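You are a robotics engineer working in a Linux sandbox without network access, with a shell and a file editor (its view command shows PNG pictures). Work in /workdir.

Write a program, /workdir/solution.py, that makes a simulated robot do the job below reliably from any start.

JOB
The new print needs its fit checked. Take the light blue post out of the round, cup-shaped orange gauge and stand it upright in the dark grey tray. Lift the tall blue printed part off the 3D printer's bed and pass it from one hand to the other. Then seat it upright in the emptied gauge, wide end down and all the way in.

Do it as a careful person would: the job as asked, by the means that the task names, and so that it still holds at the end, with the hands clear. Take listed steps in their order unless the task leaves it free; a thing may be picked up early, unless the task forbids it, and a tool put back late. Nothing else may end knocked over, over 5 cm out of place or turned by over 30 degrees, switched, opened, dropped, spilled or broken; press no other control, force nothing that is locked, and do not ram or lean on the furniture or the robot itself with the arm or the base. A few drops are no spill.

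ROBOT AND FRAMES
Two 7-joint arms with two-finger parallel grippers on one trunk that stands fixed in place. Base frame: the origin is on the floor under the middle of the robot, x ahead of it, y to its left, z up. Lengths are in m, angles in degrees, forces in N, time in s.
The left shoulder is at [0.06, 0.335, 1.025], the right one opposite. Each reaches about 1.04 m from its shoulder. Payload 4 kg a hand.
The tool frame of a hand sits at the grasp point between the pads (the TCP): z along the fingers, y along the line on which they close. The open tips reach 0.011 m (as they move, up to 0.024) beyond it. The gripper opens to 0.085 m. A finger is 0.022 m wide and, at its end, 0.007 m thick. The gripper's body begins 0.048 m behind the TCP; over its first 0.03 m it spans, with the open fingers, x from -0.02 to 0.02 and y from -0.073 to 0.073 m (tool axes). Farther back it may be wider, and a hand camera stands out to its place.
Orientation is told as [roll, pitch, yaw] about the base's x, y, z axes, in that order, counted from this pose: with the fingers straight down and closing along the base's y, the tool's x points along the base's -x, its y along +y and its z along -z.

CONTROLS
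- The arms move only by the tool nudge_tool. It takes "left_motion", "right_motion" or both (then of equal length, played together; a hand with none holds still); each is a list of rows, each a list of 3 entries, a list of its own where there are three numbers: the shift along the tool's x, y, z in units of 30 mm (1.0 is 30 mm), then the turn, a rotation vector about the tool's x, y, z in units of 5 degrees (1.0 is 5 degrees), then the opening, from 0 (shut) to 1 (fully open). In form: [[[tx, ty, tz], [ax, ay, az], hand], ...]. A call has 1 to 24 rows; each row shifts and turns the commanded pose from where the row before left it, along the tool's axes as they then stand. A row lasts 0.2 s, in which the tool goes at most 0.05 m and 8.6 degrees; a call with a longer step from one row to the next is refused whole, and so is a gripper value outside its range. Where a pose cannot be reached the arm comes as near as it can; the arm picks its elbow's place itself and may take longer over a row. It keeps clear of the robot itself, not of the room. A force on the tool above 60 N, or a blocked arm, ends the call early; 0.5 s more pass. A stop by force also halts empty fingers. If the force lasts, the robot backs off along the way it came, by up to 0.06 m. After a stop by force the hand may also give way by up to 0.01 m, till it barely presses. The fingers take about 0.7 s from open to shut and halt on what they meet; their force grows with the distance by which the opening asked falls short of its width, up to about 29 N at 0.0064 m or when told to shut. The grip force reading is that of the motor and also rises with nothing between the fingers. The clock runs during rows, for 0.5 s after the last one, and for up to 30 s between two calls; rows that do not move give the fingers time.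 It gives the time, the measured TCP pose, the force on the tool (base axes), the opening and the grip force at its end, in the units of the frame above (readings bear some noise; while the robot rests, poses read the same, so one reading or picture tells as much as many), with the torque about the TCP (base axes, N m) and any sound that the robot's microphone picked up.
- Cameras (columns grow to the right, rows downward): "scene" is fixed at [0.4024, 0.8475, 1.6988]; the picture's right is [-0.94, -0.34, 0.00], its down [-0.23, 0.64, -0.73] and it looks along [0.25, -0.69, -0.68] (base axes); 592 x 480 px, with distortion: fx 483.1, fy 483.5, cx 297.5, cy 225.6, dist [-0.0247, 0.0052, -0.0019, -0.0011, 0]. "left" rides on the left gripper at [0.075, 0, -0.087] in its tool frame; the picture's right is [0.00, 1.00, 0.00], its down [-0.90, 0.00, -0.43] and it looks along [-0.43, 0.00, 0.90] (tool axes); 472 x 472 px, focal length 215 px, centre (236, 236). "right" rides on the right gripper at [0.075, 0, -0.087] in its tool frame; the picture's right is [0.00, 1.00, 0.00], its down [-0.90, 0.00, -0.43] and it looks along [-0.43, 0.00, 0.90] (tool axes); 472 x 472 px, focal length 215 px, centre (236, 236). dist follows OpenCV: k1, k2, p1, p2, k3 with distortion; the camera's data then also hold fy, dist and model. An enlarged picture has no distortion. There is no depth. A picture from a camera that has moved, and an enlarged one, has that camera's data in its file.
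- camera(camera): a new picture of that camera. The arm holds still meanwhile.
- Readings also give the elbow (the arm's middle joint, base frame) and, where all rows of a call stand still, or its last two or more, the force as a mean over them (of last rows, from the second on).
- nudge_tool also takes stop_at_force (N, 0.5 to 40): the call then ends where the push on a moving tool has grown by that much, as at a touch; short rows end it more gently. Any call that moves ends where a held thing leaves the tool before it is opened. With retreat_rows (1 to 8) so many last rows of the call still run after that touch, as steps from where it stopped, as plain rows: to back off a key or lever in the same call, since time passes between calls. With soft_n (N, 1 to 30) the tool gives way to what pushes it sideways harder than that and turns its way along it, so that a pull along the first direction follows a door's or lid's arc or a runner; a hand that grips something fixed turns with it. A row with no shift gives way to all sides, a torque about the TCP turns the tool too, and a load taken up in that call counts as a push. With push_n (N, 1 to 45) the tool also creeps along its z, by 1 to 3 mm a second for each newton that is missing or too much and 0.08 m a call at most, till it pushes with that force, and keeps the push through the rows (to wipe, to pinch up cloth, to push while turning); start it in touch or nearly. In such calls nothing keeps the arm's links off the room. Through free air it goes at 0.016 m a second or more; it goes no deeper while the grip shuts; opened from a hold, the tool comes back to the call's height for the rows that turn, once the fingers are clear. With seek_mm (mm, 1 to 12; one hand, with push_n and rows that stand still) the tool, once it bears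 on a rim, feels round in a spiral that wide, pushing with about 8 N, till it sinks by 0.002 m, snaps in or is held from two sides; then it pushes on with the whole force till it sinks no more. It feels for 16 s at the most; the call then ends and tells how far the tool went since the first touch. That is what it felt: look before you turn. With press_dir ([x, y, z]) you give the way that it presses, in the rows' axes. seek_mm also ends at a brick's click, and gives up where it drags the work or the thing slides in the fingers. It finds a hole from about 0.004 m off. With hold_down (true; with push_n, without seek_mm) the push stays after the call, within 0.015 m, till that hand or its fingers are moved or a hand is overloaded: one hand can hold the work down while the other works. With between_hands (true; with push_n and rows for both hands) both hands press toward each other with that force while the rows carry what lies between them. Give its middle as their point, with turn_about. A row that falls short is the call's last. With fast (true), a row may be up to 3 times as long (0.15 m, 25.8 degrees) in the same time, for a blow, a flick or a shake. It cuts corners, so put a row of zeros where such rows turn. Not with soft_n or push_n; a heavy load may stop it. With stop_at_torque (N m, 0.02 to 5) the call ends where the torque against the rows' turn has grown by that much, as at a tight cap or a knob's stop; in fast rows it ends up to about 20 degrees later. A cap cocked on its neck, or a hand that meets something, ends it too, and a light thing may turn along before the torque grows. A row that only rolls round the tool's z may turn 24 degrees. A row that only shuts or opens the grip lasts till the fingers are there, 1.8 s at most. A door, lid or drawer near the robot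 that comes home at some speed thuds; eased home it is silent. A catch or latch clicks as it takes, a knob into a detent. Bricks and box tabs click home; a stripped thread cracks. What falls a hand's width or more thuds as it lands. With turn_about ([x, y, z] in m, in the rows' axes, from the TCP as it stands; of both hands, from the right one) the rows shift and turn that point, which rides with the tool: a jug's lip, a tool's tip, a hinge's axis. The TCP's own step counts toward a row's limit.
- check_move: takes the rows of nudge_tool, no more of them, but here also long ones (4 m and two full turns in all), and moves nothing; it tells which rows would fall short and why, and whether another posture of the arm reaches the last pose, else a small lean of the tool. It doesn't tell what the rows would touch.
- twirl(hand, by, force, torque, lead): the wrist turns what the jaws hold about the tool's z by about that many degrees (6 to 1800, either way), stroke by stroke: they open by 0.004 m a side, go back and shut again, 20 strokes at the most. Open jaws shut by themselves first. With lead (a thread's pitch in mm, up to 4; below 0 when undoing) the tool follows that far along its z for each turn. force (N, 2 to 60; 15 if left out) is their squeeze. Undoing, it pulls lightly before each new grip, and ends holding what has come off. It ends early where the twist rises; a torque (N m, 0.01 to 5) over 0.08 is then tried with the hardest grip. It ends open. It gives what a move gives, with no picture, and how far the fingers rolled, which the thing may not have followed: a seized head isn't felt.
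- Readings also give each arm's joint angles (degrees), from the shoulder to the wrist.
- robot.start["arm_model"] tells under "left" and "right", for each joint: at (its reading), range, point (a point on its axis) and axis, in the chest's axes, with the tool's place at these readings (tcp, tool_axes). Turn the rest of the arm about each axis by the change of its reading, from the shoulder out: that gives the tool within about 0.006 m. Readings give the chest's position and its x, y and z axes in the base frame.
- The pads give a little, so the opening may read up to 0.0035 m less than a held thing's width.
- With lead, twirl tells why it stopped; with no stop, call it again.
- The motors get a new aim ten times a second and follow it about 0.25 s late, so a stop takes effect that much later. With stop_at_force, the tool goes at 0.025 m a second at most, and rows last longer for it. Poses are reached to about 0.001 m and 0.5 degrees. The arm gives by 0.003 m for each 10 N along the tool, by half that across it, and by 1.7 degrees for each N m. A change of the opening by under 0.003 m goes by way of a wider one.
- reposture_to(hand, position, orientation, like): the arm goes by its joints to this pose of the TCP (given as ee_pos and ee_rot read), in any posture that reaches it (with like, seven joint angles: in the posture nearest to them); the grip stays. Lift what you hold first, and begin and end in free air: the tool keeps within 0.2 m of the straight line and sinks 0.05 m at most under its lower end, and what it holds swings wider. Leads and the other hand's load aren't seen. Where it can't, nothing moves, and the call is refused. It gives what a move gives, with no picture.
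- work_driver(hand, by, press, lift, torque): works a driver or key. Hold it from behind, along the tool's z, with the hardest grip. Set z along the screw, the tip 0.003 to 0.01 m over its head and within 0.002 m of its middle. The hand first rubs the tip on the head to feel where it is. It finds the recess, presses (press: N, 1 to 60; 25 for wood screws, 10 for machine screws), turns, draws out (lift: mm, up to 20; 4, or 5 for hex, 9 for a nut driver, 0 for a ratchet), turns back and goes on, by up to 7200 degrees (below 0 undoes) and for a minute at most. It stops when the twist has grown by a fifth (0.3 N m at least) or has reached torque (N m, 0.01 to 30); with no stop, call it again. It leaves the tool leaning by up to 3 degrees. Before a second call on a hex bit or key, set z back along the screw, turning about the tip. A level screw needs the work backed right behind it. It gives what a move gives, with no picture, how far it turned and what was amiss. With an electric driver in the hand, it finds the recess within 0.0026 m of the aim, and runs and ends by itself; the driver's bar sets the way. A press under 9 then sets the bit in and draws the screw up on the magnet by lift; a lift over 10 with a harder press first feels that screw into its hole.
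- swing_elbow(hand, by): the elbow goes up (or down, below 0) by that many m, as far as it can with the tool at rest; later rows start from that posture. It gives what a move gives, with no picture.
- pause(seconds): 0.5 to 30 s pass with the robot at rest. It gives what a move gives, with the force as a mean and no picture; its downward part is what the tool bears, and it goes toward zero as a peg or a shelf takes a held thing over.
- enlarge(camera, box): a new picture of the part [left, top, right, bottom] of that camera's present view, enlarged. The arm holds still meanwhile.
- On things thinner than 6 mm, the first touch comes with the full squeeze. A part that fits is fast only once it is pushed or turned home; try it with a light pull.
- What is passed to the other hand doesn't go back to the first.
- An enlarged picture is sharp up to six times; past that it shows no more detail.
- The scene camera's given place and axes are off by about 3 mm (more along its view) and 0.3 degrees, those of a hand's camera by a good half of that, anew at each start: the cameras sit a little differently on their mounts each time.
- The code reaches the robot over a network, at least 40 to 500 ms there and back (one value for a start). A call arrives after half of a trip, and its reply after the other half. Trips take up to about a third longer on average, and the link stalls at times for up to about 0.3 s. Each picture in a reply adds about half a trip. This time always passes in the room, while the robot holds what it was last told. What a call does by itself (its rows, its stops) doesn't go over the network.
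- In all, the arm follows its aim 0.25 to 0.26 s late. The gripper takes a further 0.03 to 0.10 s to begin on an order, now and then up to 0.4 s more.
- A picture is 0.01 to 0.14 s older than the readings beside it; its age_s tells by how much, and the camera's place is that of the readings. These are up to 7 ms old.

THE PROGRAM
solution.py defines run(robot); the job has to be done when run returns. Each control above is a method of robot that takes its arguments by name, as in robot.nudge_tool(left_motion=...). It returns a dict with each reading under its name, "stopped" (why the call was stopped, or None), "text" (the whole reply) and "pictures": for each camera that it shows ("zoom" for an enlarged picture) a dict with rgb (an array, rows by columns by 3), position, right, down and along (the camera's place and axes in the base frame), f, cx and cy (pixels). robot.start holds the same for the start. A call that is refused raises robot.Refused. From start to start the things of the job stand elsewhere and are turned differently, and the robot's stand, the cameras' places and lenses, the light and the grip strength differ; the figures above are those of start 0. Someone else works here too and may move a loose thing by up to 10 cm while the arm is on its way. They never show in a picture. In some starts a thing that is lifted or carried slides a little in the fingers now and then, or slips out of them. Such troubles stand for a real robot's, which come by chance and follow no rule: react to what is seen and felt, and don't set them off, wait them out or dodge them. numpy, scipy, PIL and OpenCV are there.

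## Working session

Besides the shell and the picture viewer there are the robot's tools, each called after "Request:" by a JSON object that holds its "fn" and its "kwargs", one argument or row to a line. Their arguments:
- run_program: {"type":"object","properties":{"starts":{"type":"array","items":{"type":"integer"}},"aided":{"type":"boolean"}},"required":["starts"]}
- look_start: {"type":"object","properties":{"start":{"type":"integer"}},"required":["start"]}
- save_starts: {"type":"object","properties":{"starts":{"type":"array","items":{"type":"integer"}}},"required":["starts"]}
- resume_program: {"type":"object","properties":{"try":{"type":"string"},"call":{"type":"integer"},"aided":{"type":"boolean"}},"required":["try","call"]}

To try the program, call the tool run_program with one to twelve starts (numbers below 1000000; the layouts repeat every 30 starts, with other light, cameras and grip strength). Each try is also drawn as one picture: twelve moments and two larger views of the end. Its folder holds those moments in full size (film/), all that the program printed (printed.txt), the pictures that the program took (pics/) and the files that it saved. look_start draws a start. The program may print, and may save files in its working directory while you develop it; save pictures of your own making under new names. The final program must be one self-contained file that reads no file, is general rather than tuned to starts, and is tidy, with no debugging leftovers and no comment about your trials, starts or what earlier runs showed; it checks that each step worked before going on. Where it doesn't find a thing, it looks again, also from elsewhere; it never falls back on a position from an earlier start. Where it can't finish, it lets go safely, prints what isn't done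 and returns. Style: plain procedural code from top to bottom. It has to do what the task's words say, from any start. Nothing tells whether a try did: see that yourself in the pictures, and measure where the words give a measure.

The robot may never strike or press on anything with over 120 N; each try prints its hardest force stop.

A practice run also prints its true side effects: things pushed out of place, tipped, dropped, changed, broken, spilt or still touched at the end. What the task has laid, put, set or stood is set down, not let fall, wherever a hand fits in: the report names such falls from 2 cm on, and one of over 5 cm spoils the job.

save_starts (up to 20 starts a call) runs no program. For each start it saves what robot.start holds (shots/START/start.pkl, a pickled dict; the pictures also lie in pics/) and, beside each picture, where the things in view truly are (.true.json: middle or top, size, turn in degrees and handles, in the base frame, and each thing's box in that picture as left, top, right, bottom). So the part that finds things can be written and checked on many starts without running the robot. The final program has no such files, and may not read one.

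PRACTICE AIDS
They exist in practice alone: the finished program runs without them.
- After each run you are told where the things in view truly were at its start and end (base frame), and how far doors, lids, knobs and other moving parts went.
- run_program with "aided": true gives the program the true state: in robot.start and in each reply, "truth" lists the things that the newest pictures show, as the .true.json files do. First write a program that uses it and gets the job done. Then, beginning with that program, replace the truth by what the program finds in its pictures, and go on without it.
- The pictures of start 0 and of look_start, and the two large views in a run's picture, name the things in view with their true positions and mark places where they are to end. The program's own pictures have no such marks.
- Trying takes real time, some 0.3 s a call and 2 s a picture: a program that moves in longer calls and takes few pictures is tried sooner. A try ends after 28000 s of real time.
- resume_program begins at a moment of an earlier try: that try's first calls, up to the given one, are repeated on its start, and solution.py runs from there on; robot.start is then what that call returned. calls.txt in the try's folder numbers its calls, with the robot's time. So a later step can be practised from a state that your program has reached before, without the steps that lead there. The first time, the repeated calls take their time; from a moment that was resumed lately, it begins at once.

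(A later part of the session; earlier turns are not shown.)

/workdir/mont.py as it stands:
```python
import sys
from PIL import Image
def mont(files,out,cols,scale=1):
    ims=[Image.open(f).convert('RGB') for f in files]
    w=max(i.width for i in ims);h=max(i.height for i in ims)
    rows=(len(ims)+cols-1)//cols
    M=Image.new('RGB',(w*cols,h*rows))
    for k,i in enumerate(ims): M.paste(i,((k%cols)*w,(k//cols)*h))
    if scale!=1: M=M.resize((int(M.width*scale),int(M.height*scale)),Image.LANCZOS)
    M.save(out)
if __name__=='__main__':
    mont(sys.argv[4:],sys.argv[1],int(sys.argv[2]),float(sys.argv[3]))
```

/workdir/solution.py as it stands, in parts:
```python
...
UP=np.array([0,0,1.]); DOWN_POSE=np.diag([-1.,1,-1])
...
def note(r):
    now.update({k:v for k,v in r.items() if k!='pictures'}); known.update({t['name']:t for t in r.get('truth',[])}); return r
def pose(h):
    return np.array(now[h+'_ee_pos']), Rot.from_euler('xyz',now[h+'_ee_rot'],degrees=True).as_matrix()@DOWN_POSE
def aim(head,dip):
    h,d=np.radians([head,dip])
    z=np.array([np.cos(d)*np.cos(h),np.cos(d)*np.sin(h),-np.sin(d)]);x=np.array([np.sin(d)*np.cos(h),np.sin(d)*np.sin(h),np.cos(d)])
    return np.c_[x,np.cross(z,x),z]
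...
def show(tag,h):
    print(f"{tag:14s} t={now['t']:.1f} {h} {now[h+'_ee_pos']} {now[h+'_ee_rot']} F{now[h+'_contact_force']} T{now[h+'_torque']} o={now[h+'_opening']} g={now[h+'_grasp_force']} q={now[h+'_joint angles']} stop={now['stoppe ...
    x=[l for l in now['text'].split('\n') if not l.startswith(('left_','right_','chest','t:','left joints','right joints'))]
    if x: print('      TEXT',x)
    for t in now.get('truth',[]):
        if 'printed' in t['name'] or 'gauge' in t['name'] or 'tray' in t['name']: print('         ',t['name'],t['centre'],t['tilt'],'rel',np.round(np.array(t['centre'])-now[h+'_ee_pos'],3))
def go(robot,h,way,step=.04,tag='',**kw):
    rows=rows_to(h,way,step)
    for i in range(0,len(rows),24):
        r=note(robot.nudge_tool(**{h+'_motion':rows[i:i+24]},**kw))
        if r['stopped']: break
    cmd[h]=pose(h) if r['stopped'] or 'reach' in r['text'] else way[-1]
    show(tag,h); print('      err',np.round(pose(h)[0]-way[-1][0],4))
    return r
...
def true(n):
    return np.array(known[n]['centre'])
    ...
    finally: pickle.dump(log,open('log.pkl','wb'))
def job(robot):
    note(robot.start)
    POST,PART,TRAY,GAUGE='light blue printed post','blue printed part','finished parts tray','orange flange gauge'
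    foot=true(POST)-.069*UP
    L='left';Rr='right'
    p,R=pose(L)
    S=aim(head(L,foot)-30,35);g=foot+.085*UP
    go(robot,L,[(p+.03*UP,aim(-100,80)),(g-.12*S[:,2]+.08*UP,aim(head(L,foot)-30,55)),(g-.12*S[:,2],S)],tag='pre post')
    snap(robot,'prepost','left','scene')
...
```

Request:
{"fn": "run_program", "kwargs": {
  "starts": [0,1,2,3,4,5],
  "aided": true
}}

```text
start 0: the program ran to its end; ended at 75 s after 53 calls; force stops 0; side effects: none; picture: runs/005_start0/film.png
truly, at the start (base frame, m): light blue printed post middle [0.594, 0.24, 0.975], turned 45.0 degrees; finished parts tray middle [0.79, 0.439, 0.914], turned -8.0 degrees; blue printed part middle [0.917, 0.021, 1.058], turned 45.0 degrees; orange flange gauge middle [0.594, 0.24, 0.915], turned 45.0 degrees; laptop middle [0.598, -0.26, 0.91], turned 45.0 degrees; rubber stamp middle [0.3, -0.378, 0.939], turned 45.0 degrees; near touch panel middle [0.294, 0.579, 0.919], turned 49.0 degrees
truly, at the end (base frame, m): light blue printed post middle [0.787, 0.44, 0.973], turned 73.0 degrees; finished parts tray middle [0.79, 0.439, 0.914], turned -8.0 degrees; blue printed part middle [0.591, 0.248, 0.994], turned 18.0 degrees; orange flange gauge middle [0.594, 0.24, 0.915], turned 45.0 degrees; left airtight box clip middle [0.775, 0.678, 0.961], turned to 0.0 degrees (shut 0.0, open 95.0)
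truly, parts that move: print bed slides from 0 (shut) to 170 (open) mm: 0 at the start, 0 to 0 on the way, 0 at the end; left airtight box clip turns from 0 (shut) to 95 (open) degrees: 0 at the start, 0 to 0 on the way, 0 at the end; gantry cable chain slides from 0 (shut) to 85 (open) mm: 0 at the start, 0 to 0 on the way, 0 at the end; print head slides from 0 (shut) to 110 (open) mm: 0 at the start, 0 to 0 on the way, 0 at the end; bed cable chain slides from 0 (shut) to 85 (open) mm: 0 at the start, 0 to 0 on the way, 0 at the end; printer gantry slides from 0 (shut) to 168 (open) mm: 0 at the start, 0 to 0.1 on the way, 0.1 at the end; head cable chain slides from 0 (shut) to 55 (open) mm: 0 at the start, 0 to 0 on the way, 0 at the end
 err [-0.0001 -0.0004 -0.001 ]
align          t=67.6 right [0.5942, 0.2392, 1.0645] [0.0, 74.9, -132.6] F[0.2, 0.4, 0.0] T[0.0, 0.02, 0.04] o=0.031 g=29.1 q=[68.0, 40.1, 34.1, 97.3, -158.0, 32.2, 142.1] stop=None
          light blue printed post [0.787, 0.44, 0.973] 0 rel [ 0.193  0.201 -0.092]
          finished parts tray [0.79, 0.439, 0.914] 0 rel [ 0.196  0.2   -0.15 ]
          blue printed part [0.594, 0.24, 1.014] 0 rel [-0.     0.001 -0.05 ]
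          orange flange gauge [0.594, 0.24, 0.915] 0 rel [-0.     0.001 -0.149]
      err [ 0.0003 -0.0004 -0.0005]
down           t=69.7 right [0.5937, 0.2397, 1.0499] [0.2, 74.9, -132.4] F[1.2, -0.7, 0.8] T[-0.05, -0.02, 0.02] o=0.031 g=28.9 q=[68.6, 41.9, 35.1, 98.0, -159.4, 34.3, 142.2] stop=stopped in row 6 (right hand): the force on the tool changed by as much as was asked; the commanded pose now lies on the row's line, as far along as the tool got
      TEXT ["stopped in row 6 (right hand): the force on the tool changed by as much as was asked; the commanded pose now lies on the row's line, as far along as the tool got"]
          light blue printed post [0.787, 0.44, 0.973] 0 rel [ 0.193  0.2   -0.077]
          finished parts tray [0.79, 0.439, 0.914] 0 rel [ 0.196  0.199 -0.136]
          blue printed part [0.594, 0.24, 0.999] 0 rel [ 0.     0.    -0.051]
          orange flange gauge [0.594, 0.24, 0.915] 0 rel [ 0.     0.    -0.135]
      err [-0.0002  0.0001  0.0449]
fingers        t=72.1 right [0.5936, 0.2388, 1.0492] [0.3, 74.8, -132.4] F[0.5, 0.1, 0.4] T[0.0, 0.03, 0.01] o=0.0853 g=0.0 q=[68.5, 41.9, 35.1, 98.1, -159.3, 34.4, 142.2] stop=None
          light blue printed post [0.787, 0.44, 0.973] 0 rel [ 0.193  0.201 -0.076]
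          finished parts tray [0.79, 0.439, 0.914] 0 rel [ 0.196  0.2   -0.135]
          blue printed part [0.591, 0.248, 0.994] 7 rel [-0.003  0.009 -0.055]
          orange flange gauge [0.594, 0.24, 0.915] 0 rel [ 0.     0.001 -0.134]
back           t=74.0 right [0.5155, 0.1524, 1.1407] [0.3, 74.8, -132.4] F[-0.6, -0.3, 0.9] T[-0.01, 0.07, 0.01] o=0.0853 g=0.1 q=[82.6, 21.6, 48.1, 114.3, -150.9, 30.3, 141.5] stop=None
          light blue printed post [0.787, 0.44, 0.973] 0 rel [ 0.272  0.288 -0.168]
          finished parts tray [0.79, 0.439, 0.914] 0 rel [ 0.275  0.287 -0.227]
          blue printed part [0.591, 0.248, 0.994] 7 rel [ 0.076  0.096 -0.147]
          orange flange gauge [0.594, 0.24, 0.915] 0 rel [ 0.079  0.088 -0.226]
      err [ 0.0004 -0.0013  0.    ]

start 1: the program ran to its end; ended at 61 s after 53 calls; force stops 0; side effects: none; picture: runs/005_start1/film.png
truly, at the start (base frame, m): light blue printed post middle [0.638, 0.285, 0.975], turned 45.0 degrees; finished parts tray middle [0.565, 0.422, 0.914], turned 42.0 degrees; blue printed part middle [0.917, 0.021, 1.058], turned 45.0 degrees; orange flange gauge middle [0.639, 0.285, 0.915], turned 45.0 degrees; near touch panel middle [0.294, 0.579, 0.919], turned 49.0 degrees
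truly, at the end (base frame, m): light blue printed post middle [0.566, 0.422, 0.973], turned 70.0 degrees; finished parts tray middle [0.565, 0.422, 0.914], turned 42.0 degrees; blue printed part middle [0.639, 0.293, 0.994], turned 20.0 degrees; orange flange gauge middle [0.638, 0.284, 0.915], turned 45.0 degrees; print bed middle [0.92, 0.021, 0.98], slid to 0.0 (shut 0.0, open 0.17)
truly, parts that move: near touch panel stop button slides from 0 (shut) to 5 (open) mm: -0 at the start, -0 to -0 on the way, -0 at the end; print bed slides from 0 (shut) to 170 (open) mm: 0 at the start, 0 to 0 on the way, 0 at the end; bed cable chain slides from 0 (shut) to 85 (open) mm: 0 at the start, 0 to 0 on the way, 0 at the end; gantry cable chain slides from 0 (shut) to 85 (open) mm: 0 at the start, 0 to 0 on the way, 0 at the end; left airtight box clip turns from 0 (shut) to 95 (open) degrees: 0 at the start, 0 to 0 on the way, 0 at the end; print head slides from 0 (shut) to 110 (open) mm: 0 at the start, 0 to 0 on the way, 0 at the end; printer gantry slides from 0 (shut) to 168 (open) mm: 0 at the start, 0 to 0.1 on the way, 0.1 at the end; head cable chain slides from 0 (shut) to 55 (open) mm: 0 at the start, 0 to 0 on the way, 0 at the end
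0.001  -0.0003]
align          t=54.5 right [0.6387, 0.2843, 1.0655] [-0.1, 74.9, -133.1] F[0.4, 0.3, 0.6] T[0.01, 0.0, 0.01] o=0.0313 g=30.6 q=[62.2, 45.5, 27.9, 83.0, -155.7, 24.2, 139.9] stop=None
          light blue printed post [0.566, 0.422, 0.973] 0 rel [-0.073  0.138 -0.092]
          finished parts tray [0.565, 0.422, 0.914] 0 rel [-0.074  0.138 -0.151]
          blue printed part [0.638, 0.284, 1.017] 0 rel [-0.001 -0.    -0.048]
          orange flange gauge [0.638, 0.284, 0.915] 0 rel [-0.001 -0.    -0.15 ]
      err [ 0.0005  0.0003 -0.0002]
down           t=56.5 right [0.6382, 0.2843, 1.0474] [0.0, 74.9, -133.1] F[0.1, -1.2, 0.5] T[-0.03, 0.01, 0.03] o=0.0313 g=30.6 q=[63.3, 47.4, 29.8, 84.0, -157.4, 26.6, 139.8] stop=stopped in row 7 (right hand): the force on the tool changed by as much as was asked; the commanded pose now lies on the row's line, as far along as the tool got
      TEXT ["stopped in row 7 (right hand): the force on the tool changed by as much as was asked; the commanded pose now lies on the row's line, as far along as the tool got"]
          light blue printed post [0.566, 0.422, 0.973] 0 rel [-0.072  0.138 -0.074]
          finished parts tray [0.565, 0.422, 0.914] 0 rel [-0.073  0.138 -0.133]
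          blue printed part [0.638, 0.284, 0.999] 0 rel [-0.    -0.    -0.048]
          orange flange gauge [0.638, 0.284, 0.915] 0 rel [-0.    -0.    -0.132]
      err [0.     0.0003 0.0417]
fingers        t=58.4 right [0.6381, 0.2843, 1.0473] [0.1, 74.8, -133.0] F[0.4, 0.1, -0.3] T[0.01, -0.01, -0.02] o=0.0851 g=0.0 q=[63.3, 47.4, 29.8, 84.0, -157.3, 26.5, 139.8] stop=None
          light blue printed post [0.566, 0.422, 0.973] 0 rel [-0.072  0.138 -0.074]
          finished parts tray [0.565, 0.422, 0.914] 0 rel [-0.073  0.138 -0.133]
          blue printed part [0.639, 0.293, 0.994] 8 rel [ 0.001  0.009 -0.053]
          orange flange gauge [0.638, 0.284, 0.915] 0 rel [-0.    -0.    -0.132]
back           t=60.1 right [0.5595, 0.1985, 1.1382] [0.1, 74.8, -132.9] F[-0.3, 0.6, 0.0] T[0.01, 0.0, -0.01] o=0.0851 g=0.2 q=[72.3, 27.6, 37.3, 102.9, -150.8, 26.0, 139.5] stop=None
          light blue printed post [0.566, 0.422, 0.973] 0 rel [ 0.006  0.223 -0.165]
          finished parts tray [0.565, 0.422, 0.914] 0 rel [ 0.005  0.223 -0.224]
          blue printed part [0.639, 0.293, 0.994] 8 rel [ 0.08   0.094 -0.144]
          orange flange gauge [0.638, 0.284, 0.915] 0 rel [ 0.079  0.085 -0.223]
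      err [ 0.0005 -0.0013 -0.0006]

start 2: the program ran to its end; ended at 65 s after 53 calls; force stops 0; side effects: none; picture: runs/005_start2/film.png
truly, at the start (base frame, m): light blue printed post middle [0.535, 0.252, 0.975], turned 45.0 degrees; finished parts tray middle [0.678, 0.443, 0.914], turned 96.0 degrees; blue printed part middle [0.882, 0.056, 1.058], turned 45.0 degrees; orange flange gauge middle [0.535, 0.252, 0.915], turned 45.0 degrees; laptop middle [0.562, -0.225, 0.91], turned 45.0 degrees; rubber stamp middle [0.265, -0.343, 0.939], turned 45.0 degrees
truly, at the end (base frame, m): light blue printed post middle [0.679, 0.442, 0.973], turned 71.0 degrees; finished parts tray middle [0.678, 0.442, 0.914], turned 96.0 degrees; blue printed part middle [0.526, 0.247, 0.994], turned 25.0 degrees; orange flange gauge middle [0.535, 0.252, 0.915], turned 45.0 degrees; left airtight box clip middle [0.717, 0.69, 0.961], turned to 0.0 degrees (shut 0.0, open 95.0)
truly, parts that move: print bed slides from 0 (shut) to 170 (open) mm: 0 at the start, 0 to 0 on the way, 0 at the end; left airtight box clip turns from 0 (shut) to 95 (open) degrees: 0 at the start, 0 to 0 on the way, 0 at the end; gantry cable chain slides from 0 (shut) to 85 (open) mm: 0 at the start, 0 to 0 on the way, 0 at the end; print head slides from 0 (shut) to 110 (open) mm: 0 at the start, 0 to 0 on the way, 0 at the end; printer gantry slides from 0 (shut) to 168 (open) mm: 0 at the start, 0 to 0.1 on the way, 0.1 at the end; head cable chain slides from 0 (shut) to 55 (open) mm: 0 at the start, 0 to 0 on the way, 0 at the end
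0.0006]
align          t=58.5 right [0.5359, 0.2538, 1.064] [-0.1, 74.8, -129.3] F[-0.4, 0.4, -0.9] T[0.01, -0.03, 0.0] o=0.031 g=23.8 q=[11.6, 59.0, -72.9, 100.5, -32.4, -48.9, 76.5] stop=None
          light blue printed post [0.679, 0.442, 0.973] 0 rel [ 0.143  0.188 -0.091]
          finished parts tray [0.678, 0.442, 0.914] 0 rel [ 0.142  0.188 -0.15 ]
          blue printed part [0.535, 0.253, 1.017] 1 rel [-0.001 -0.001 -0.047]
          orange flange gauge [0.535, 0.252, 0.915] 0 rel [-0.001 -0.002 -0.149]
      err [-0.0003  0.0007 -0.0014]
down           t=60.5 right [0.5362, 0.2535, 1.0461] [-0.4, 75.3, -129.5] F[0.5, 0.1, 1.3] T[0.03, -0.01, 0.02] o=0.031 g=23.9 q=[11.9, 61.0, -71.8, 101.6, -28.4, -50.4, 74.0] stop=stopped in row 6 (right hand): the force on the tool changed by as much as was asked; the commanded pose now lies on the row's line, as far along as the tool got
      TEXT ["stopped in row 6 (right hand): the force on the tool changed by as much as was asked; the commanded pose now lies on the row's line, as far along as the tool got"]
          light blue printed post [0.679, 0.442, 0.973] 0 rel [ 0.143  0.188 -0.073]
          finished parts tray [0.678, 0.442, 0.914] 0 rel [ 0.142  0.188 -0.132]
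          blue printed part [0.536, 0.253, 0.999] 0 rel [-0.    -0.001 -0.047]
          orange flange gauge [0.535, 0.252, 0.915] 0 rel [-0.001 -0.002 -0.131]
      err [0.     0.0004 0.0407]
fingers        t=62.6 right [0.5364, 0.2537, 1.0456] [-0.6, 74.9, -129.7] F[0.6, 0.2, 0.1] T[-0.01, 0.02, 0.0] o=0.0848 g=0.0 q=[11.9, 60.8, -71.6, 101.4, -29.1, -50.0, 74.2] stop=None
          light blue printed post [0.679, 0.442, 0.973] 0 rel [ 0.143  0.188 -0.073]
          finished parts tray [0.678, 0.442, 0.914] 0 rel [ 0.142  0.188 -0.132]
          blue printed part [0.526, 0.247, 0.994] 10 rel [-0.01  -0.007 -0.052]
          orange flange gauge [0.535, 0.252, 0.915] 0 rel [-0.001 -0.002 -0.131]
back           t=64.4 right [0.4639, 0.1634, 1.1376] [-0.9, 74.5, -129.9] F[1.0, -0.4, -0.1] T[-0.01, -0.01, -0.01] o=0.0848 g=0.1 q=[-2.4, 43.0, -84.0, 116.1, -43.7, -48.7, 73.0] stop=None
          light blue printed post [0.679, 0.442, 0.973] 0 rel [ 0.215  0.279 -0.165]
          finished parts tray [0.678, 0.442, 0.914] 0 rel [ 0.214  0.279 -0.224]
          blue printed part [0.526, 0.247, 0.994] 10 rel [ 0.062  0.084 -0.144]
          orange flange gauge [0.535, 0.252, 0.915] 0 rel [ 0.071  0.089 -0.223]
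      err [ 0.0005 -0.0004  0.0007]

start 3: the program ran to its end; ended at 62 s after 53 calls; force stops 0; side effects: none; picture: runs/005_start3/film.png
truly, at the start (base frame, m): light blue printed post middle [0.569, 0.216, 0.975], turned 45.0 degrees; finished parts tray middle [0.645, 0.478, 0.914], turned -27.0 degrees; blue printed part middle [0.917, 0.021, 1.058], turned 45.0 degrees; orange flange gauge middle [0.569, 0.216, 0.915], turned 45.0 degrees; near touch panel middle [0.294, 0.579, 0.919], turned 49.0 degrees; laptop middle [0.598, -0.26, 0.91], turned 45.0 degrees; rubber stamp middle [0.3, -0.378, 0.939], turned 45.0 degrees
truly, at the end (base frame, m): light blue printed post middle [0.644, 0.478, 0.973], turned 77.0 degrees; finished parts tray middle [0.645, 0.478, 0.914], turned -27.0 degrees; blue printed part middle [0.56, 0.206, 0.994], turned 20.0 degrees; orange flange gauge middle [0.568, 0.215, 0.915], turned 45.0 degrees; left airtight box clip middle [0.751, 0.654, 0.961], turned to 0.0 degrees (shut 0.0, open 95.0)
truly, parts that move: print bed slides from 0 (shut) to 170 (open) mm: 0 at the start, 0 to 0 on the way, 0 at the end; left airtight box clip turns from 0 (shut) to 95 (open) degrees: 0 at the start, 0 to 0 on the way, 0 at the end; gantry cable chain slides from 0 (shut) to 85 (open) mm: 0 at the start, 0 to 0 on the way, 0 at the end; print head slides from 0 (shut) to 110 (open) mm: 0 at the start, 0 to 0 on the way, 0 at the end; printer gantry slides from 0 (shut) to 168 (open) mm: 0 at the start, 0 to 0.1 on the way, 0.1 at the end; head cable chain slides from 0 (shut) to 55 (open) mm: 0 at the start, 0 to 0 on the way, 0 at the end
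0.0011  0.0007]
align          t=55.9 right [0.5681, 0.2134, 1.0671] [0.2, 75.0, -132.6] F[0.1, 0.3, 0.3] T[0.01, 0.0, 0.03] o=0.0308 g=41.3 q=[72.3, 37.3, 38.7, 104.8, -158.7, 36.0, 142.5] stop=None
          light blue printed post [0.644, 0.478, 0.973] 0 rel [ 0.076  0.265 -0.094]
          finished parts tray [0.645, 0.478, 0.914] 0 rel [ 0.077  0.265 -0.153]
          blue printed part [0.568, 0.214, 1.018] 0 rel [-0.     0.001 -0.049]
          orange flange gauge [0.568, 0.215, 0.915] 0 rel [-0.     0.002 -0.152]
      err [ 0.0003 -0.0005  0.0004]
down           t=58.0 right [0.5677, 0.2139, 1.0474] [0.4, 75.3, -132.5] F[-0.4, 0.5, 0.5] T[0.0, 0.01, 0.02] o=0.0308 g=41.1 q=[72.9, 40.1, 39.7, 105.9, -161.0, 39.5, 142.9] stop=stopped in row 7 (right hand): the force on the tool changed by as much as was asked; the commanded pose now lies on the row's line, as far along as the tool got
      TEXT ["stopped in row 7 (right hand): the force on the tool changed by as much as was asked; the commanded pose now lies on the row's line, as far along as the tool got"]
          light blue printed post [0.644, 0.478, 0.973] 0 rel [ 0.076  0.264 -0.074]
          finished parts tray [0.645, 0.478, 0.914] 0 rel [ 0.077  0.264 -0.133]
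          blue printed part [0.568, 0.215, 0.999] 1 rel [ 0.     0.001 -0.048]
          orange flange gauge [0.568, 0.215, 0.915] 0 rel [ 0.     0.001 -0.132]
      err [-0.0001  0.      0.0407]
fingers        t=59.9 right [0.5672, 0.2144, 1.0472] [0.2, 75.0, -132.6] F[0.2, 0.1, 0.4] T[0.0, 0.0, 0.02] o=0.0852 g=0.0 q=[72.9, 39.9, 39.6, 105.8, -160.7, 38.9, 142.7] stop=None
          light blue printed post [0.644, 0.478, 0.973] 0 rel [ 0.077  0.264 -0.074]
          finished parts tray [0.645, 0.478, 0.914] 0 rel [ 0.078  0.264 -0.133]
          blue printed part [0.56, 0.206, 0.994] 11 rel [-0.007 -0.008 -0.053]
          orange flange gauge [0.568, 0.215, 0.915] 0 rel [ 0.001  0.001 -0.132]
back           t=61.6 right [0.4885, 0.1304, 1.1379] [-0.2, 74.4, -132.9] F[-0.5, 0.6, 0.5] T[-0.02, 0.0, -0.05] o=0.0846 g=0.0 q=[89.7, 18.3, 54.2, 120.3, -152.9, 31.3, 144.6] stop=None
          light blue printed post [0.644, 0.478, 0.973] 0 rel [ 0.156  0.348 -0.165]
          finished parts tray [0.645, 0.478, 0.914] 0 rel [ 0.157  0.348 -0.224]
          blue printed part [0.56, 0.206, 0.994] 11 rel [ 0.072  0.076 -0.144]
          orange flange gauge [0.568, 0.215, 0.915] 0 rel [ 0.079  0.085 -0.223]
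      err [ 0.0001  0.001  -0.0004]

start 4: the program ran to its end; ended at 63 s after 54 calls; force stops 0; side effects: none; picture: runs/005_start4/film.png
truly, at the start (base frame, m): light blue printed post middle [0.666, 0.242, 0.975], turned 45.0 degrees; finished parts tray middle [0.831, 0.358, 0.914], turned -116.0 degrees; blue printed part middle [0.988, 0.021, 1.058], turned 45.0 degrees; orange flange gauge middle [0.666, 0.242, 0.915], turned 45.0 degrees; rubber stamp middle [0.371, -0.378, 0.939], turned 45.0 degrees
truly, at the end (base frame, m): light blue printed post middle [0.832, 0.357, 0.973], turned 65.0 degrees; finished parts tray middle [0.831, 0.358, 0.914], turned -116.0 degrees; blue printed part middle [0.655, 0.244, 0.994], turned 14.0 degrees; orange flange gauge middle [0.667, 0.241, 0.915], turned 45.0 degrees; left airtight box clip middle [0.848, 0.68, 0.961], turned to 0.0 degrees (shut 0.0, open 95.0)
truly, parts that move: print bed slides from 0 (shut) to 170 (open) mm: 0 at the start, 0 to 0 on the way, 0 at the end; gantry cable chain slides from 0 (shut) to 85 (open) mm: 0 at the start, 0 to 0 on the way, 0 at the end; bed cable chain slides from 0 (shut) to 85 (open) mm: 0 at the start, 0 to 0 on the way, 0 at the end; left airtight box clip turns from 0 (shut) to 95 (open) degrees: 0 at the start, 0 to 0 on the way, 0 at the end; print head slides from 0 (shut) to 110 (open) mm: 0 at the start, 0 to 0 on the way, 0 at the end; printer gantry slides from 0 (shut) to 168 (open) mm: 0 at the start, 0 to 0.1 on the way, 0.1 at the end; head cable chain slides from 0 (shut) to 55 (open) mm: 0 at the start, 0 to 0 on the way, 0 at the end
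2 -0.0002]
align          t=56.5 right [0.6673, 0.2404, 1.0652] [0.0, 75.0, -136.4] F[1.0, -0.9, 0.4] T[-0.01, 0.01, 0.03] o=0.0313 g=27.6 q=[11.9, 60.2, -64.5, 83.4, -35.3, -37.6, 79.2] stop=None
          light blue printed post [0.832, 0.357, 0.973] 0 rel [ 0.165  0.117 -0.092]
          finished parts tray [0.831, 0.358, 0.914] 0 rel [ 0.164  0.118 -0.151]
          blue printed part [0.668, 0.241, 1.016] 0 rel [ 0.001  0.001 -0.049]
          orange flange gauge [0.667, 0.241, 0.915] 0 rel [-0.     0.001 -0.15 ]
      err [ 0.0001  0.0002 -0.0006]
down           t=58.5 right [0.6664, 0.2402, 1.0484] [0.3, 75.1, -136.1] F[0.2, -0.2, 0.4] T[-0.02, -0.08, 0.03] o=0.0313 g=27.3 q=[12.0, 61.7, -63.9, 84.4, -32.1, -38.7, 76.8] stop=stopped in row 6 (right hand): the force on the tool changed by as much as was asked; the commanded pose now lies on the row's line, as far along as the tool got
      TEXT ["stopped in row 6 (right hand): the force on the tool changed by as much as was asked; the commanded pose now lies on the row's line, as far along as the tool got"]
          light blue printed post [0.832, 0.357, 0.973] 0 rel [ 0.166  0.117 -0.075]
          finished parts tray [0.831, 0.358, 0.914] 0 rel [ 0.165  0.118 -0.134]
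          blue printed part [0.667, 0.241, 0.999] 0 rel [ 0.001  0.001 -0.049]
          orange flange gauge [0.667, 0.241, 0.915] 0 rel [ 0.001  0.001 -0.133]
      err [-0.0008  0.      0.0426]
fingers        t=60.3 right [0.6665, 0.2395, 1.0479] [0.6, 75.0, -135.8] F[0.0, -0.2, -0.3] T[0.0, -0.02, -0.02] o=0.0852 g=0.1 q=[11.9, 61.6, -63.9, 84.5, -32.1, -38.7, 76.8] stop=None
          light blue printed post [0.832, 0.357, 0.973] 0 rel [ 0.165  0.118 -0.075]
          finished parts tray [0.831, 0.358, 0.914] 0 rel [ 0.164  0.118 -0.134]
          blue printed part [0.655, 0.244, 0.994] 11 rel [-0.011  0.005 -0.054]
          orange flange gauge [0.667, 0.241, 0.915] 0 rel [ 0.001  0.002 -0.133]
back           t=62.0 right [0.5829, 0.16, 1.1373] [0.8, 75.0, -135.7] F[0.7, -0.5, 0.0] T[0.03, -0.01, 0.0] o=0.0852 g=0.1 q=[0.1, 44.6, -71.9, 102.6, -42.3, -41.0, 74.4] stop=None
          light blue printed post [0.832, 0.357, 0.973] 0 rel [ 0.249  0.197 -0.164]
          finished parts tray [0.831, 0.358, 0.914] 0 rel [ 0.248  0.198 -0.223]
          blue printed part [0.655, 0.244, 0.994] 11 rel [ 0.072  0.084 -0.143]
          orange flange gauge [0.667, 0.241, 0.915] 0 rel [ 0.084  0.081 -0.222]
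      err [ 0.0004  0.0004 -0.0017]

start 5: the program ran to its end; ended at 64 s after 53 calls; force stops 0; side effects: none; picture: runs/005_start5/film.png
truly, at the start (base frame, m): light blue printed post middle [0.603, 0.25, 0.975], turned 45.0 degrees; finished parts tray middle [0.913, 0.504, 0.914], turned 56.0 degrees; blue printed part middle [0.917, 0.021, 1.058], turned 45.0 degrees; orange flange gauge middle [0.603, 0.249, 0.915], turned 45.0 degrees; laptop middle [0.598, -0.26, 0.91], turned 45.0 degrees; near touch panel middle [0.294, 0.579, 0.919], turned 49.0 degrees
truly, at the end (base frame, m): light blue printed post middle [0.913, 0.503, 0.973], turned 75.0 degrees; finished parts tray middle [0.913, 0.504, 0.914], turned 56.0 degrees; blue printed part middle [0.603, 0.255, 0.992], turned 19.0 degrees; orange flange gauge middle [0.603, 0.249, 0.915], turned 45.0 degrees; print bed middle [0.92, 0.021, 0.98], slid to 0.0 (shut 0.0, open 0.17)
truly, parts that move: print bed slides from 0 (shut) to 170 (open) mm: 0 at the start, 0 to 0 on the way, 0 at the end; left airtight box clip turns from 0 (shut) to 95 (open) degrees: 0 at the start, 0 to 0 on the way, 0 at the end; gantry cable chain slides from 0 (shut) to 85 (open) mm: 0 at the start, 0 to 0 on the way, 0 at the end; print head slides from 0 (shut) to 110 (open) mm: 0 at the start, 0 to 0 on the way, 0 at the end; bed cable chain slides from 0 (shut) to 85 (open) mm: 0 at the start, 0 to 0 on the way, 0 at the end; printer gantry slides from 0 (shut) to 168 (open) mm: 0 at the start, 0 to 0.1 on the way, 0.1 at the end; head cable chain slides from 0 (shut) to 55 (open) mm: 0 at the start, 0 to 0 on the way, 0 at the end
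02 -0.0004]
align          t=57.8 right [0.6037, 0.2479, 1.0656] [-0.1, 74.9, -133.0] F[-0.4, 0.5, -0.2] T[-0.03, 0.0, -0.02] o=0.031 g=38.0 q=[10.4, 61.7, -72.4, 92.2, -33.9, -44.8, 81.6] stop=None
          light blue printed post [0.913, 0.503, 0.973] 0 rel [ 0.309  0.255 -0.093]
          finished parts tray [0.913, 0.504, 0.914] 0 rel [ 0.309  0.256 -0.152]
          blue printed part [0.603, 0.248, 1.016] 0 rel [-0.001  0.    -0.05 ]
          orange flange gauge [0.603, 0.249, 0.915] 0 rel [-0.001  0.001 -0.151]
      err [ 0.0003 -0.0009  0.    ]
down           t=59.7 right [0.6028, 0.2484, 1.0489] [0.1, 74.9, -132.7] F[0.7, -0.4, 1.2] T[0.0, -0.03, 0.03] o=0.031 g=38.8 q=[10.7, 63.1, -71.4, 93.0, -31.1, -45.6, 79.5] stop=stopped in row 6 (right hand): the force on the tool changed by as much as was asked; the commanded pose now lies on the row's line, as far along as the tool got
      TEXT ["stopped in row 6 (right hand): the force on the tool changed by as much as was asked; the commanded pose now lies on the row's line, as far along as the tool got"]
          light blue printed post [0.913, 0.503, 0.973] 0 rel [ 0.31   0.255 -0.076]
          finished parts tray [0.913, 0.504, 0.914] 0 rel [ 0.31   0.256 -0.135]
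          blue printed part [0.603, 0.249, 0.999] 0 rel [ 0.     0.001 -0.05 ]
          orange flange gauge [0.603, 0.249, 0.915] 0 rel [ 0.     0.001 -0.134]
      err [-0.0006 -0.0004  0.0433]
fingers        t=61.6 right [0.6035, 0.2478, 1.0486] [0.2, 74.9, -132.7] F[-0.7, 0.4, 0.8] T[-0.03, 0.0, 0.02] o=0.0852 g=0.1 q=[10.6, 63.1, -71.3, 93.0, -31.2, -45.5, 79.5] stop=None
          light blue printed post [0.913, 0.503, 0.973] 0 rel [ 0.31   0.255 -0.076]
          finished parts tray [0.913, 0.504, 0.914] 0 rel [ 0.31   0.256 -0.135]
          blue printed part [0.603, 0.255, 0.992] 5 rel [-0.001  0.007 -0.057]
          orange flange gauge [0.603, 0.249, 0.915] 0 rel [-0.001  0.001 -0.134]
back           t=63.3 right [0.5249, 0.1621, 1.1401] [0.2, 74.8, -132.7] F[-0.2, -0.5, 0.8] T[-0.01, 0.02, 0.02] o=0.0852 g=0.0 q=[-2.3, 46.4, -81.7, 109.4, -44.0, -47.3, 77.9] stop=None
          light blue printed post [0.913, 0.503, 0.973] 0 rel [ 0.388  0.341 -0.167]
          finished parts tray [0.913, 0.504, 0.914] 0 rel [ 0.388  0.342 -0.226]
          blue printed part [0.603, 0.255, 0.992] 5 rel [ 0.078  0.093 -0.148]
          orange flange gauge [0.603, 0.249, 0.915] 0 rel [ 0.078  0.087 -0.225]
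      err [ 0.0003 -0.0008  0.0002]
```

```bash
cd /workdir; ls runs/005_start0/pics/*.png; cat runs/005_start0/calls.txt | tail -14; python3 mont.py v/a.png 6 0.55 runs/005_start0/pics/0[0-9][0-9]_*.png
```

```text
runs/005_start0/pics/000_left.png
runs/005_start0/pics/000_right.png
runs/005_start0/pics/000_scene.png
runs/005_start0/pics/003_left.png
runs/005_start0/pics/004_scene.png
runs/005_start0/pics/006_left.png
runs/005_start0/pics/008_left.png
runs/005_start0/pics/011_left.png
runs/005_start0/pics/012_scene.png
runs/005_start0/pics/014_left.png
runs/005_start0/pics/015_scene.png
runs/005_start0/pics/021_left.png
runs/005_start0/pics/022_scene.png
runs/005_start0/pics/024_left.png
runs/005_start0/pics/025_scene.png
runs/005_start0/pics/030_left.png
runs/005_start0/pics/031_scene.png
runs/005_start0/pics/035_right.png
runs/005_start0/pics/036_left.png
runs/005_start0/pics/037_scene.png
runs/005_start0/pics/039_right.png
runs/005_start0/pics/040_left.png
runs/005_start0/pics/041_scene.png
runs/005_start0/pics/046_right.png
runs/005_start0/pics/047_left.png
runs/005_start0/pics/048_scene.png
runs/005_start0/pics/050_right.png
runs/005_start0/pics/051_left.png
runs/005_start0/pics/052_scene.png
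runs/005_start0/pics/055_scene.png
runs/005_start0/pics/058_right.png
runs/005_start0/pics/059_scene.png
40 61.2 s camera
41 61.7 s camera
42 62.2 s camera
43 65.1 s nudge_tool
44 65.5 s camera
45 66.0 s camera
46 66.4 s camera
47 67.6 s nudge_tool
48 69.7 s nudge_tool
49 70.0 s camera
50 72.1 s nudge_tool
51 74.0 s nudge_tool
52 74.3 s camera
53 74.9 s camera
```

View /workdir/v/a.png

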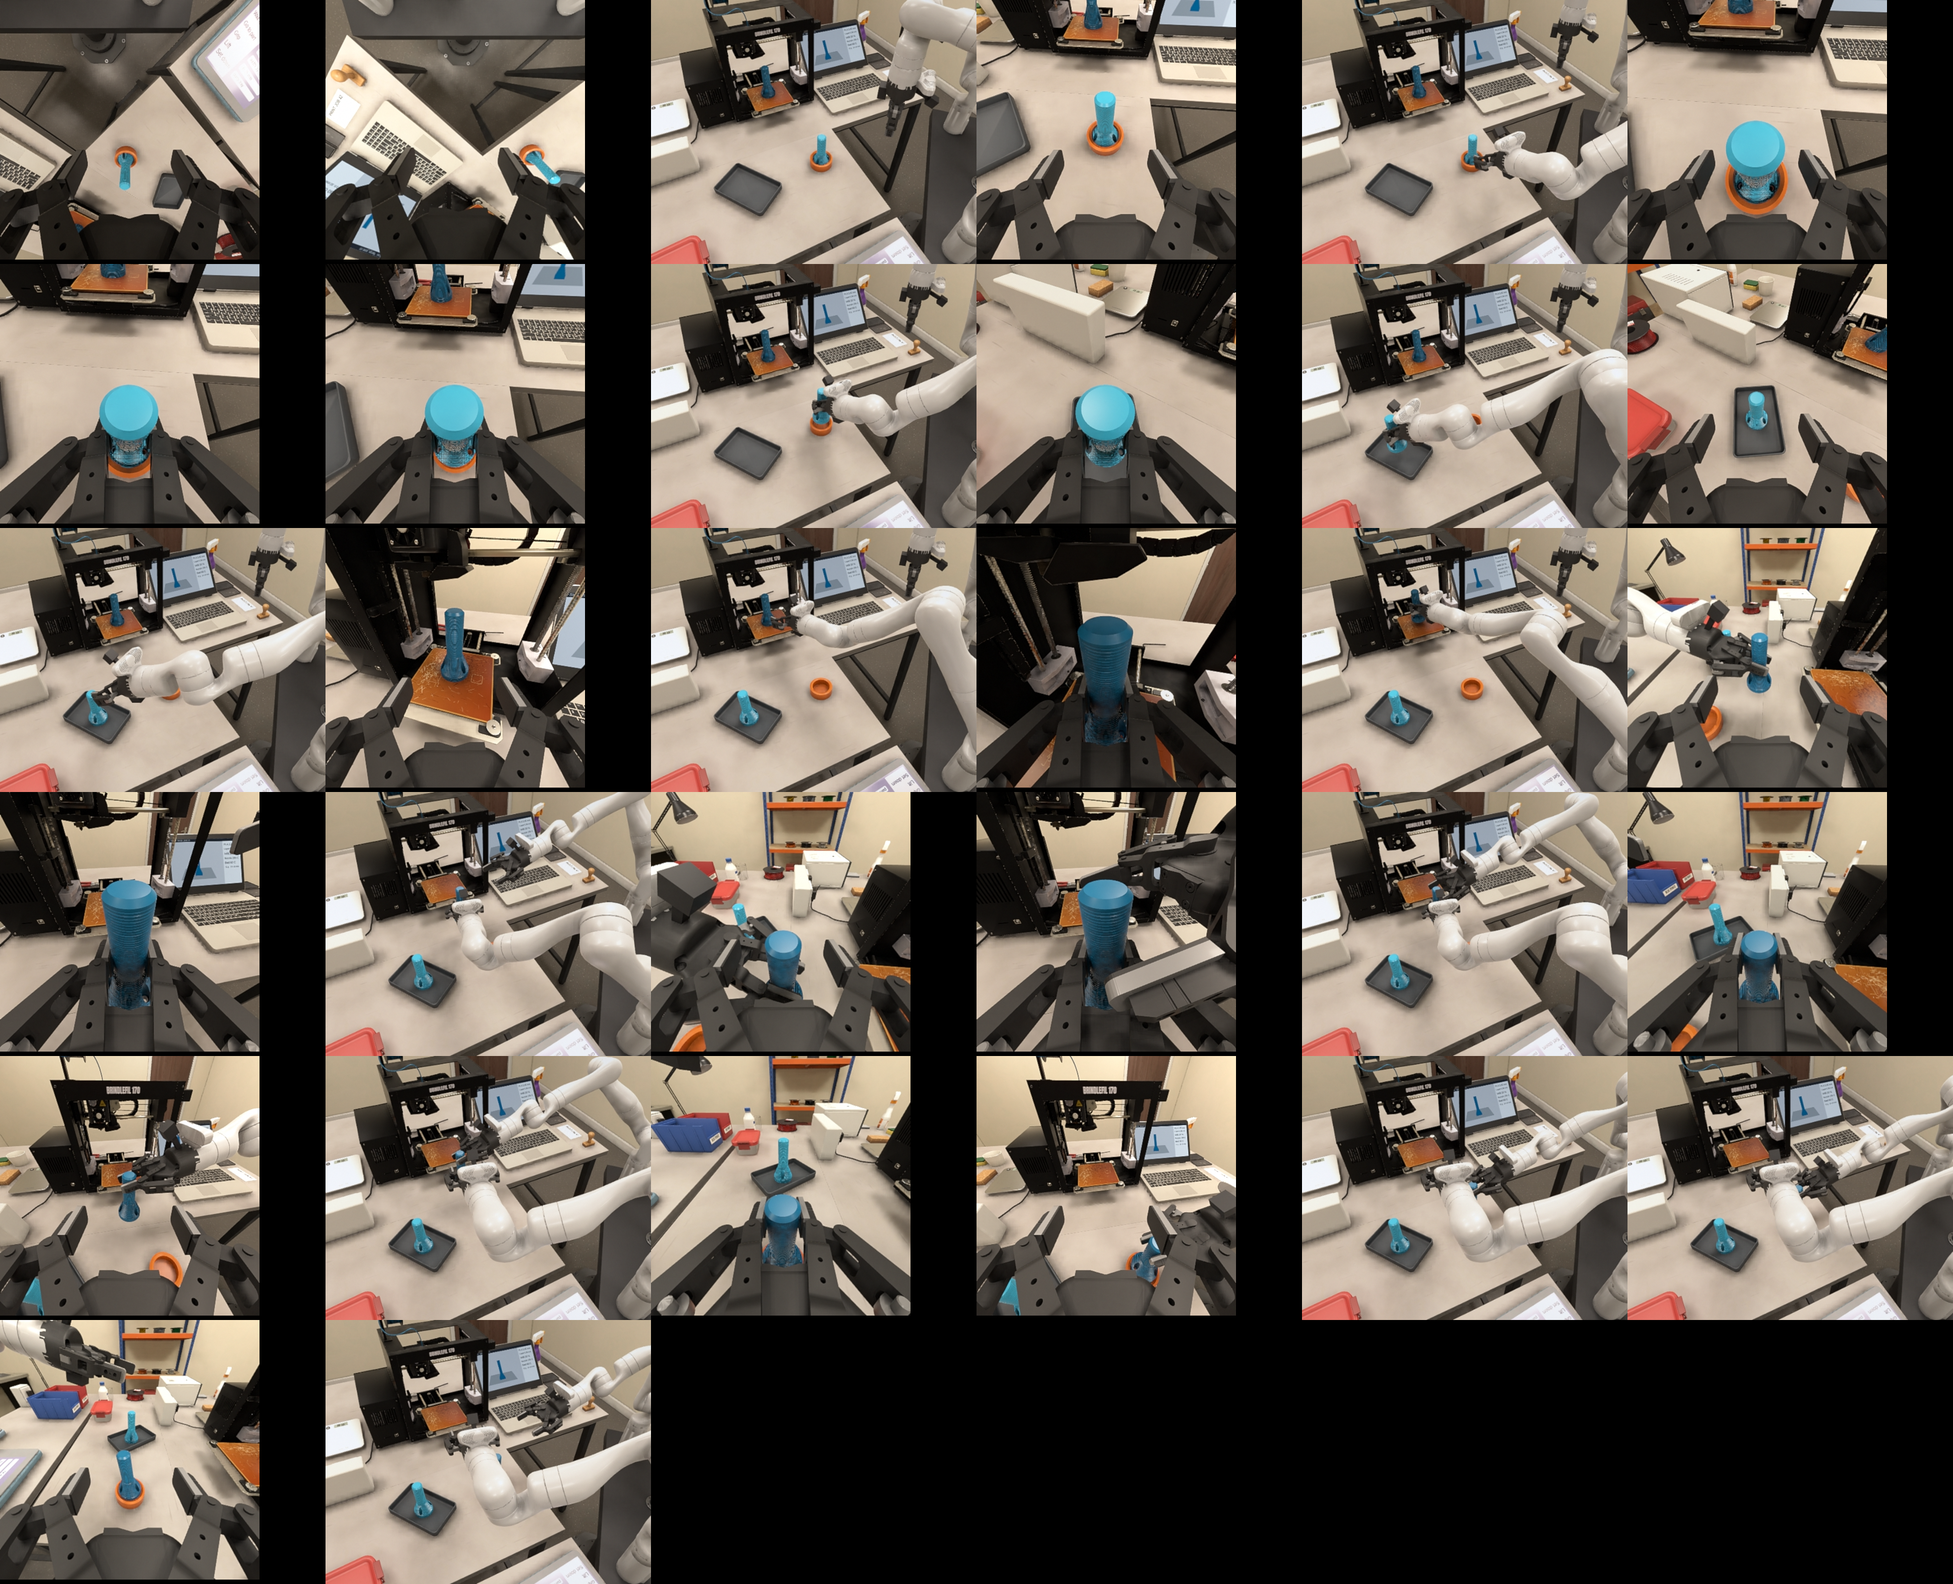

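```bash
cd /workdir; cp solution.py aided1.py; python3 - <<'E'
s=open('aided1.py').read()
lib=s[:s.index('def job(robot):')]
open('lib0.py','w').write(lib)
open('solution.py','w').write(lib+'''
def proj(c,p):
    d=np.array(p)-c['position']
    return c['cx']+c['f']*d@c['right']/(d@c['along']), c['cy']+c['f']*d@c['down']/(d@c['along'])
def job(robot):
    POST,PART,TRAY,GAUGE='light blue printed post','blue printed part','finished parts tray','orange flange gauge'
    note(robot.pause(seconds=.5));h='right';grip[h]=0
    c=true(GAUGE)
    p,R=pose(h)
    go(robot,h,[(p+.05*UP,R)],tag='up')
    # left hand looks at the gauge from the side
    S=aim(-75,25)
    p2,R2=pose('left')
    go(robot,'left',[(c-.17*S[:,2]+.05*UP,S)],tag='left look')
    k=robot.camera(camera='left')['pictures']['left'];u,v=proj(k,c)
    robot.enlarge(camera='left',box=[int(u-45),int(v-45),int(u+45),int(v+45)])
    go(robot,h,[(p,R)],tag='back')
    go(robot,h,[(p-.03*UP,R)],.005,tag='down',stop_at_force=3)
    robot.enlarge(camera='left',box=[int(u-45),int(v-45),int(u+45),int(v+45)])
    p,R=pose(h)
    r=note(robot.nudge_tool(right_motion=[[[0,0,0],[0,0,0],0]]*4,push_n=5,press_dir=(R.T@-UP).tolist()));show('push5',h)
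    r=note(robot.nudge_tool(right_motion=[[[0,0,0],[0,0,0],0]]*4,push_n=10,seek_mm=4,press_dir=(R.T@-UP).tolist()));show('seek',h)
    robot.enlarge(camera='left',box=[int(u-45),int(v-45),int(u+45),int(v+45)])
''')
E
```

```text
(no output)
```

Request:
{"fn": "resume_program", "kwargs": {
  "try": "005_start0",
  "call": 47,
  "aided": true
}}

```text
start 0: the program ran to its end; ended at 91 s after 11 calls; force stops 0; side effects: blue part is still touched; picture: runs/006_start0/film.png
truly, at the start (base frame, m): light blue printed post middle [0.594, 0.24, 0.975], turned 45.0 degrees; finished parts tray middle [0.79, 0.439, 0.914], turned -8.0 degrees; blue printed part middle [0.917, 0.021, 1.058], turned 45.0 degrees; orange flange gauge middle [0.594, 0.24, 0.915], turned 45.0 degrees; laptop middle [0.598, -0.26, 0.91], turned 45.0 degrees; rubber stamp middle [0.3, -0.378, 0.939], turned 45.0 degrees; near touch panel middle [0.294, 0.579, 0.919], turned 49.0 degrees
truly, at the end (base frame, m): light blue printed post middle [0.787, 0.44, 0.973], turned 73.0 degrees; finished parts tray middle [0.79, 0.439, 0.914], turned -8.0 degrees; blue printed part middle [0.595, 0.24, 0.976], turned 19.0 degrees; orange flange gauge middle [0.593, 0.237, 0.915], turned 46.0 degrees; near touch panel middle [0.294, 0.579, 0.919], turned 49.0 degrees; left airtight box clip middle [0.775, 0.678, 0.961], turned to 0.0 degrees (shut 0.0, open 95.0); print bed middle [0.92, 0.021, 0.98], slid to 0.0 (shut 0.0, open 0.17)
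truly, parts that move: print bed slides from 0 (shut) to 170 (open) mm: 0 at the start, 0 to 0 on the way, 0 at the end; left airtight box clip turns from 0 (shut) to 95 (open) degrees: 0 at the start, 0 to 0 on the way, 0 at the end; gantry cable chain slides from 0 (shut) to 85 (open) mm: 0 at the start, 0 to 0 on the way, 0 at the end; print head slides from 0 (shut) to 110 (open) mm: 0 at the start, 0 to 0 on the way, 0 at the end; bed cable chain slides from 0 (shut) to 85 (open) mm: 0 at the start, 0 to 0 on the way, 0 at the end; printer gantry slides from 0 (shut) to 168 (open) mm: 0 at the start, 0 to 0.1 on the way, 0.1 at the end; head cable chain slides from 0 (shut) to 55 (open) mm: 0 at the start, 0 to 0 on the way, 0 at the end
 finished parts tray [0.79, 0.439, 0.914] 0 rel [ 0.197  0.199 -0.151]
          blue printed part [0.593, 0.24, 1.014] 0 rel [ 0.     0.    -0.051]
          orange flange gauge [0.594, 0.24, 0.915] 0 rel [ 0.001  0.    -0.15 ]
      err [-0.001   0.0004  0.0001]
down           t=76.9 right [0.5936, 0.2386, 1.0498] [0.1, 74.9, -132.5] F[0.7, -0.5, 0.2] T[-0.03, -0.01, 0.02] o=0.0313 g=29.1 q=[68.8, 42.0, 35.5, 98.2, -159.2, 34.6, 141.8] stop=stopped in row 6 (right hand): the force on the tool changed by as much as was asked; the commanded pose now lies on the row's line, as far along as the tool got
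      TEXT ["stopped in row 6 (right hand): the force on the tool changed by as much as was asked; the commanded pose now lies on the row's line, as far along as the tool got"]
          light blue printed post [0.787, 0.44, 0.973] 0 rel [ 0.193  0.201 -0.077]
          finished parts tray [0.79, 0.439, 0.914] 0 rel [ 0.196  0.2   -0.136]
          blue printed part [0.594, 0.239, 0.999] 0 rel [ 0.     0.    -0.051]
          orange flange gauge [0.594, 0.24, 0.915] 0 rel [ 0.     0.001 -0.135]
      err [-0.0004 -0.0006  0.0153]
push5          t=79.0 right [0.5936, 0.2386, 1.0498] [0.1, 75.0, -132.6] F[-0.7, -1.4, 4.9] T[-0.15, 0.11, -0.01] o=0.0313 g=28.6 q=[68.8, 42.0, 35.6, 98.2, -159.2, 34.7, 141.8] stop=None
          light blue printed post [0.787, 0.44, 0.973] 0 rel [ 0.193  0.201 -0.077]
          finished parts tray [0.79, 0.439, 0.914] 0 rel [ 0.196  0.2   -0.136]
          blue printed part [0.594, 0.239, 0.999] 0 rel [ 0.     0.    -0.051]
          orange flange gauge [0.594, 0.24, 0.915] 0 rel [ 0.     0.001 -0.135]
seek           t=90.2 right [0.5955, 0.2404, 1.0267] [-0.2, 75.6, -133.3] F[-0.2, 1.0, 1.2] T[-0.01, -0.03, -0.01] o=0.0308 g=29.2 q=[70.4, 45.8, 38.2, 99.0, -162.4, 38.5, 141.4] stop=stopped in row 4 (right hand): it sank and bears again, or is held from two sides; the commanded pose is now the measured one
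      TEXT ['the right tool went since the first touch: [0.002, 0.0017, -0.023]', 'stopped in row 4 (right hand): it sank and bears again, or is held from two sides; the commanded pose is now the measured one']
          light blue printed post [0.787, 0.44, 0.973] 0 rel [ 0.192  0.2   -0.054]
          finished parts tray [0.79, 0.439, 0.914] 0 rel [ 0.194  0.199 -0.113]
          blue printed part [0.595, 0.24, 0.976] 2 rel [-0.001 -0.    -0.051]
          orange flange gauge [0.593, 0.237, 0.915] 0 rel [-0.003 -0.003 -0.112]
```

```bash
cd /workdir; python3 mont.py v/a.png 4 1 runs/006_start0/pics/*_zoom.png $(ls runs/006_start0/pics/*_left.png | tail -1); cut -c1-250 runs/006_start0/printed.txt | head -20
```

```text
up             t=70.3 right [0.5948, 0.2386, 1.1151] [-0.1, 74.8, -132.8] F[0.1, 0.6, 0.0] T[0.0, 0.0, 0.03] o=0.0313 g=28.7 q=[66.8, 34.9, 32.1, 94.0, -151.3, 24.9, 138.2] stop=None
          light blue printed post [0.787, 0.44, 0.973] 0 rel [ 0.192  0.201 -0.142]
          finished parts tray [0.79, 0.439, 0.914] 0 rel [ 0.195  0.2   -0.201]
          blue printed part [0.595, 0.239, 1.064] 0 rel [ 0.     0.    -0.051]
          orange flange gauge [0.594, 0.24, 0.915] 0 rel [-0.001  0.001 -0.2  ]
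      err [ 0.0008 -0.0006  0.0006]
left look      t=72.4 left [0.5531, 0.3891, 1.0368] [0.0, 65.3, 105.2] F[-0.1, 0.2, 0.0] T[0.02, 0.04, -0.04] o=0.0846 g=0.1 q=[-48.0, 42.2, -16.7, 83.3, -49.2, 86.4, 125.4] stop=None
          light blue printed post [0.787, 0.44, 0.973] 0 rel [ 0.234  0.051 -0.064]
          finished parts tray [0.79, 0.439, 0.914] 0 rel [ 0.237  0.05  -0.123]
          blue printed part [0.595, 0.239, 1.064] 0 rel [ 0.042 -0.15   0.027]
          orange flange gauge [0.594, 0.24, 0.915] 0 rel [ 0.041 -0.149 -0.122]
      err [-0.001   0.0003 -0.    ]
back           t=74.7 right [0.593, 0.2396, 1.0646] [0.0, 75.0, -132.6] F[-0.8, -0.3, -0.4] T[0.02, 0.03, -0.05] o=0.0313 g=28.6 q=[68.4, 40.2, 34.6, 97.5, -158.0, 32.5, 141.7] stop=None
          light blue printed post [0.787, 0.44, 0.973] 0 rel [ 0.194  0.2   -0.092]
          finished parts tray [0.79, 0.439, 0.914] 0 rel [ 0.197  0.199 -0.151]
          blue printed part [0.593, 0.24, 1.014] 0 rel [ 0.     0.    -0.051]
          orange flange gauge [0.594, 0.24, 0.915] 0 rel [ 0.001  0.    -0.15 ]
      err [-0.001   0.0004  0.0001]
down           t=76.9 right [0.5936, 0.2386, 1.0498] [0.1, 74.9, -132.5] F[0.7, -0.5, 0.2] T[-0.03, -0.01, 0.02] o=0.0313 g=29.1 q=[68.8, 42.0, 35.5, 98.2, -159.2, 34.6, 141.8] stop=stopped in row 6 (right hand): the force on the tool changed by as m
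      TEXT ["stopped in row 6 (right hand): the force on the tool changed by as much as was asked; the commanded pose now lies on the row's line, as far along as the tool got"]
```

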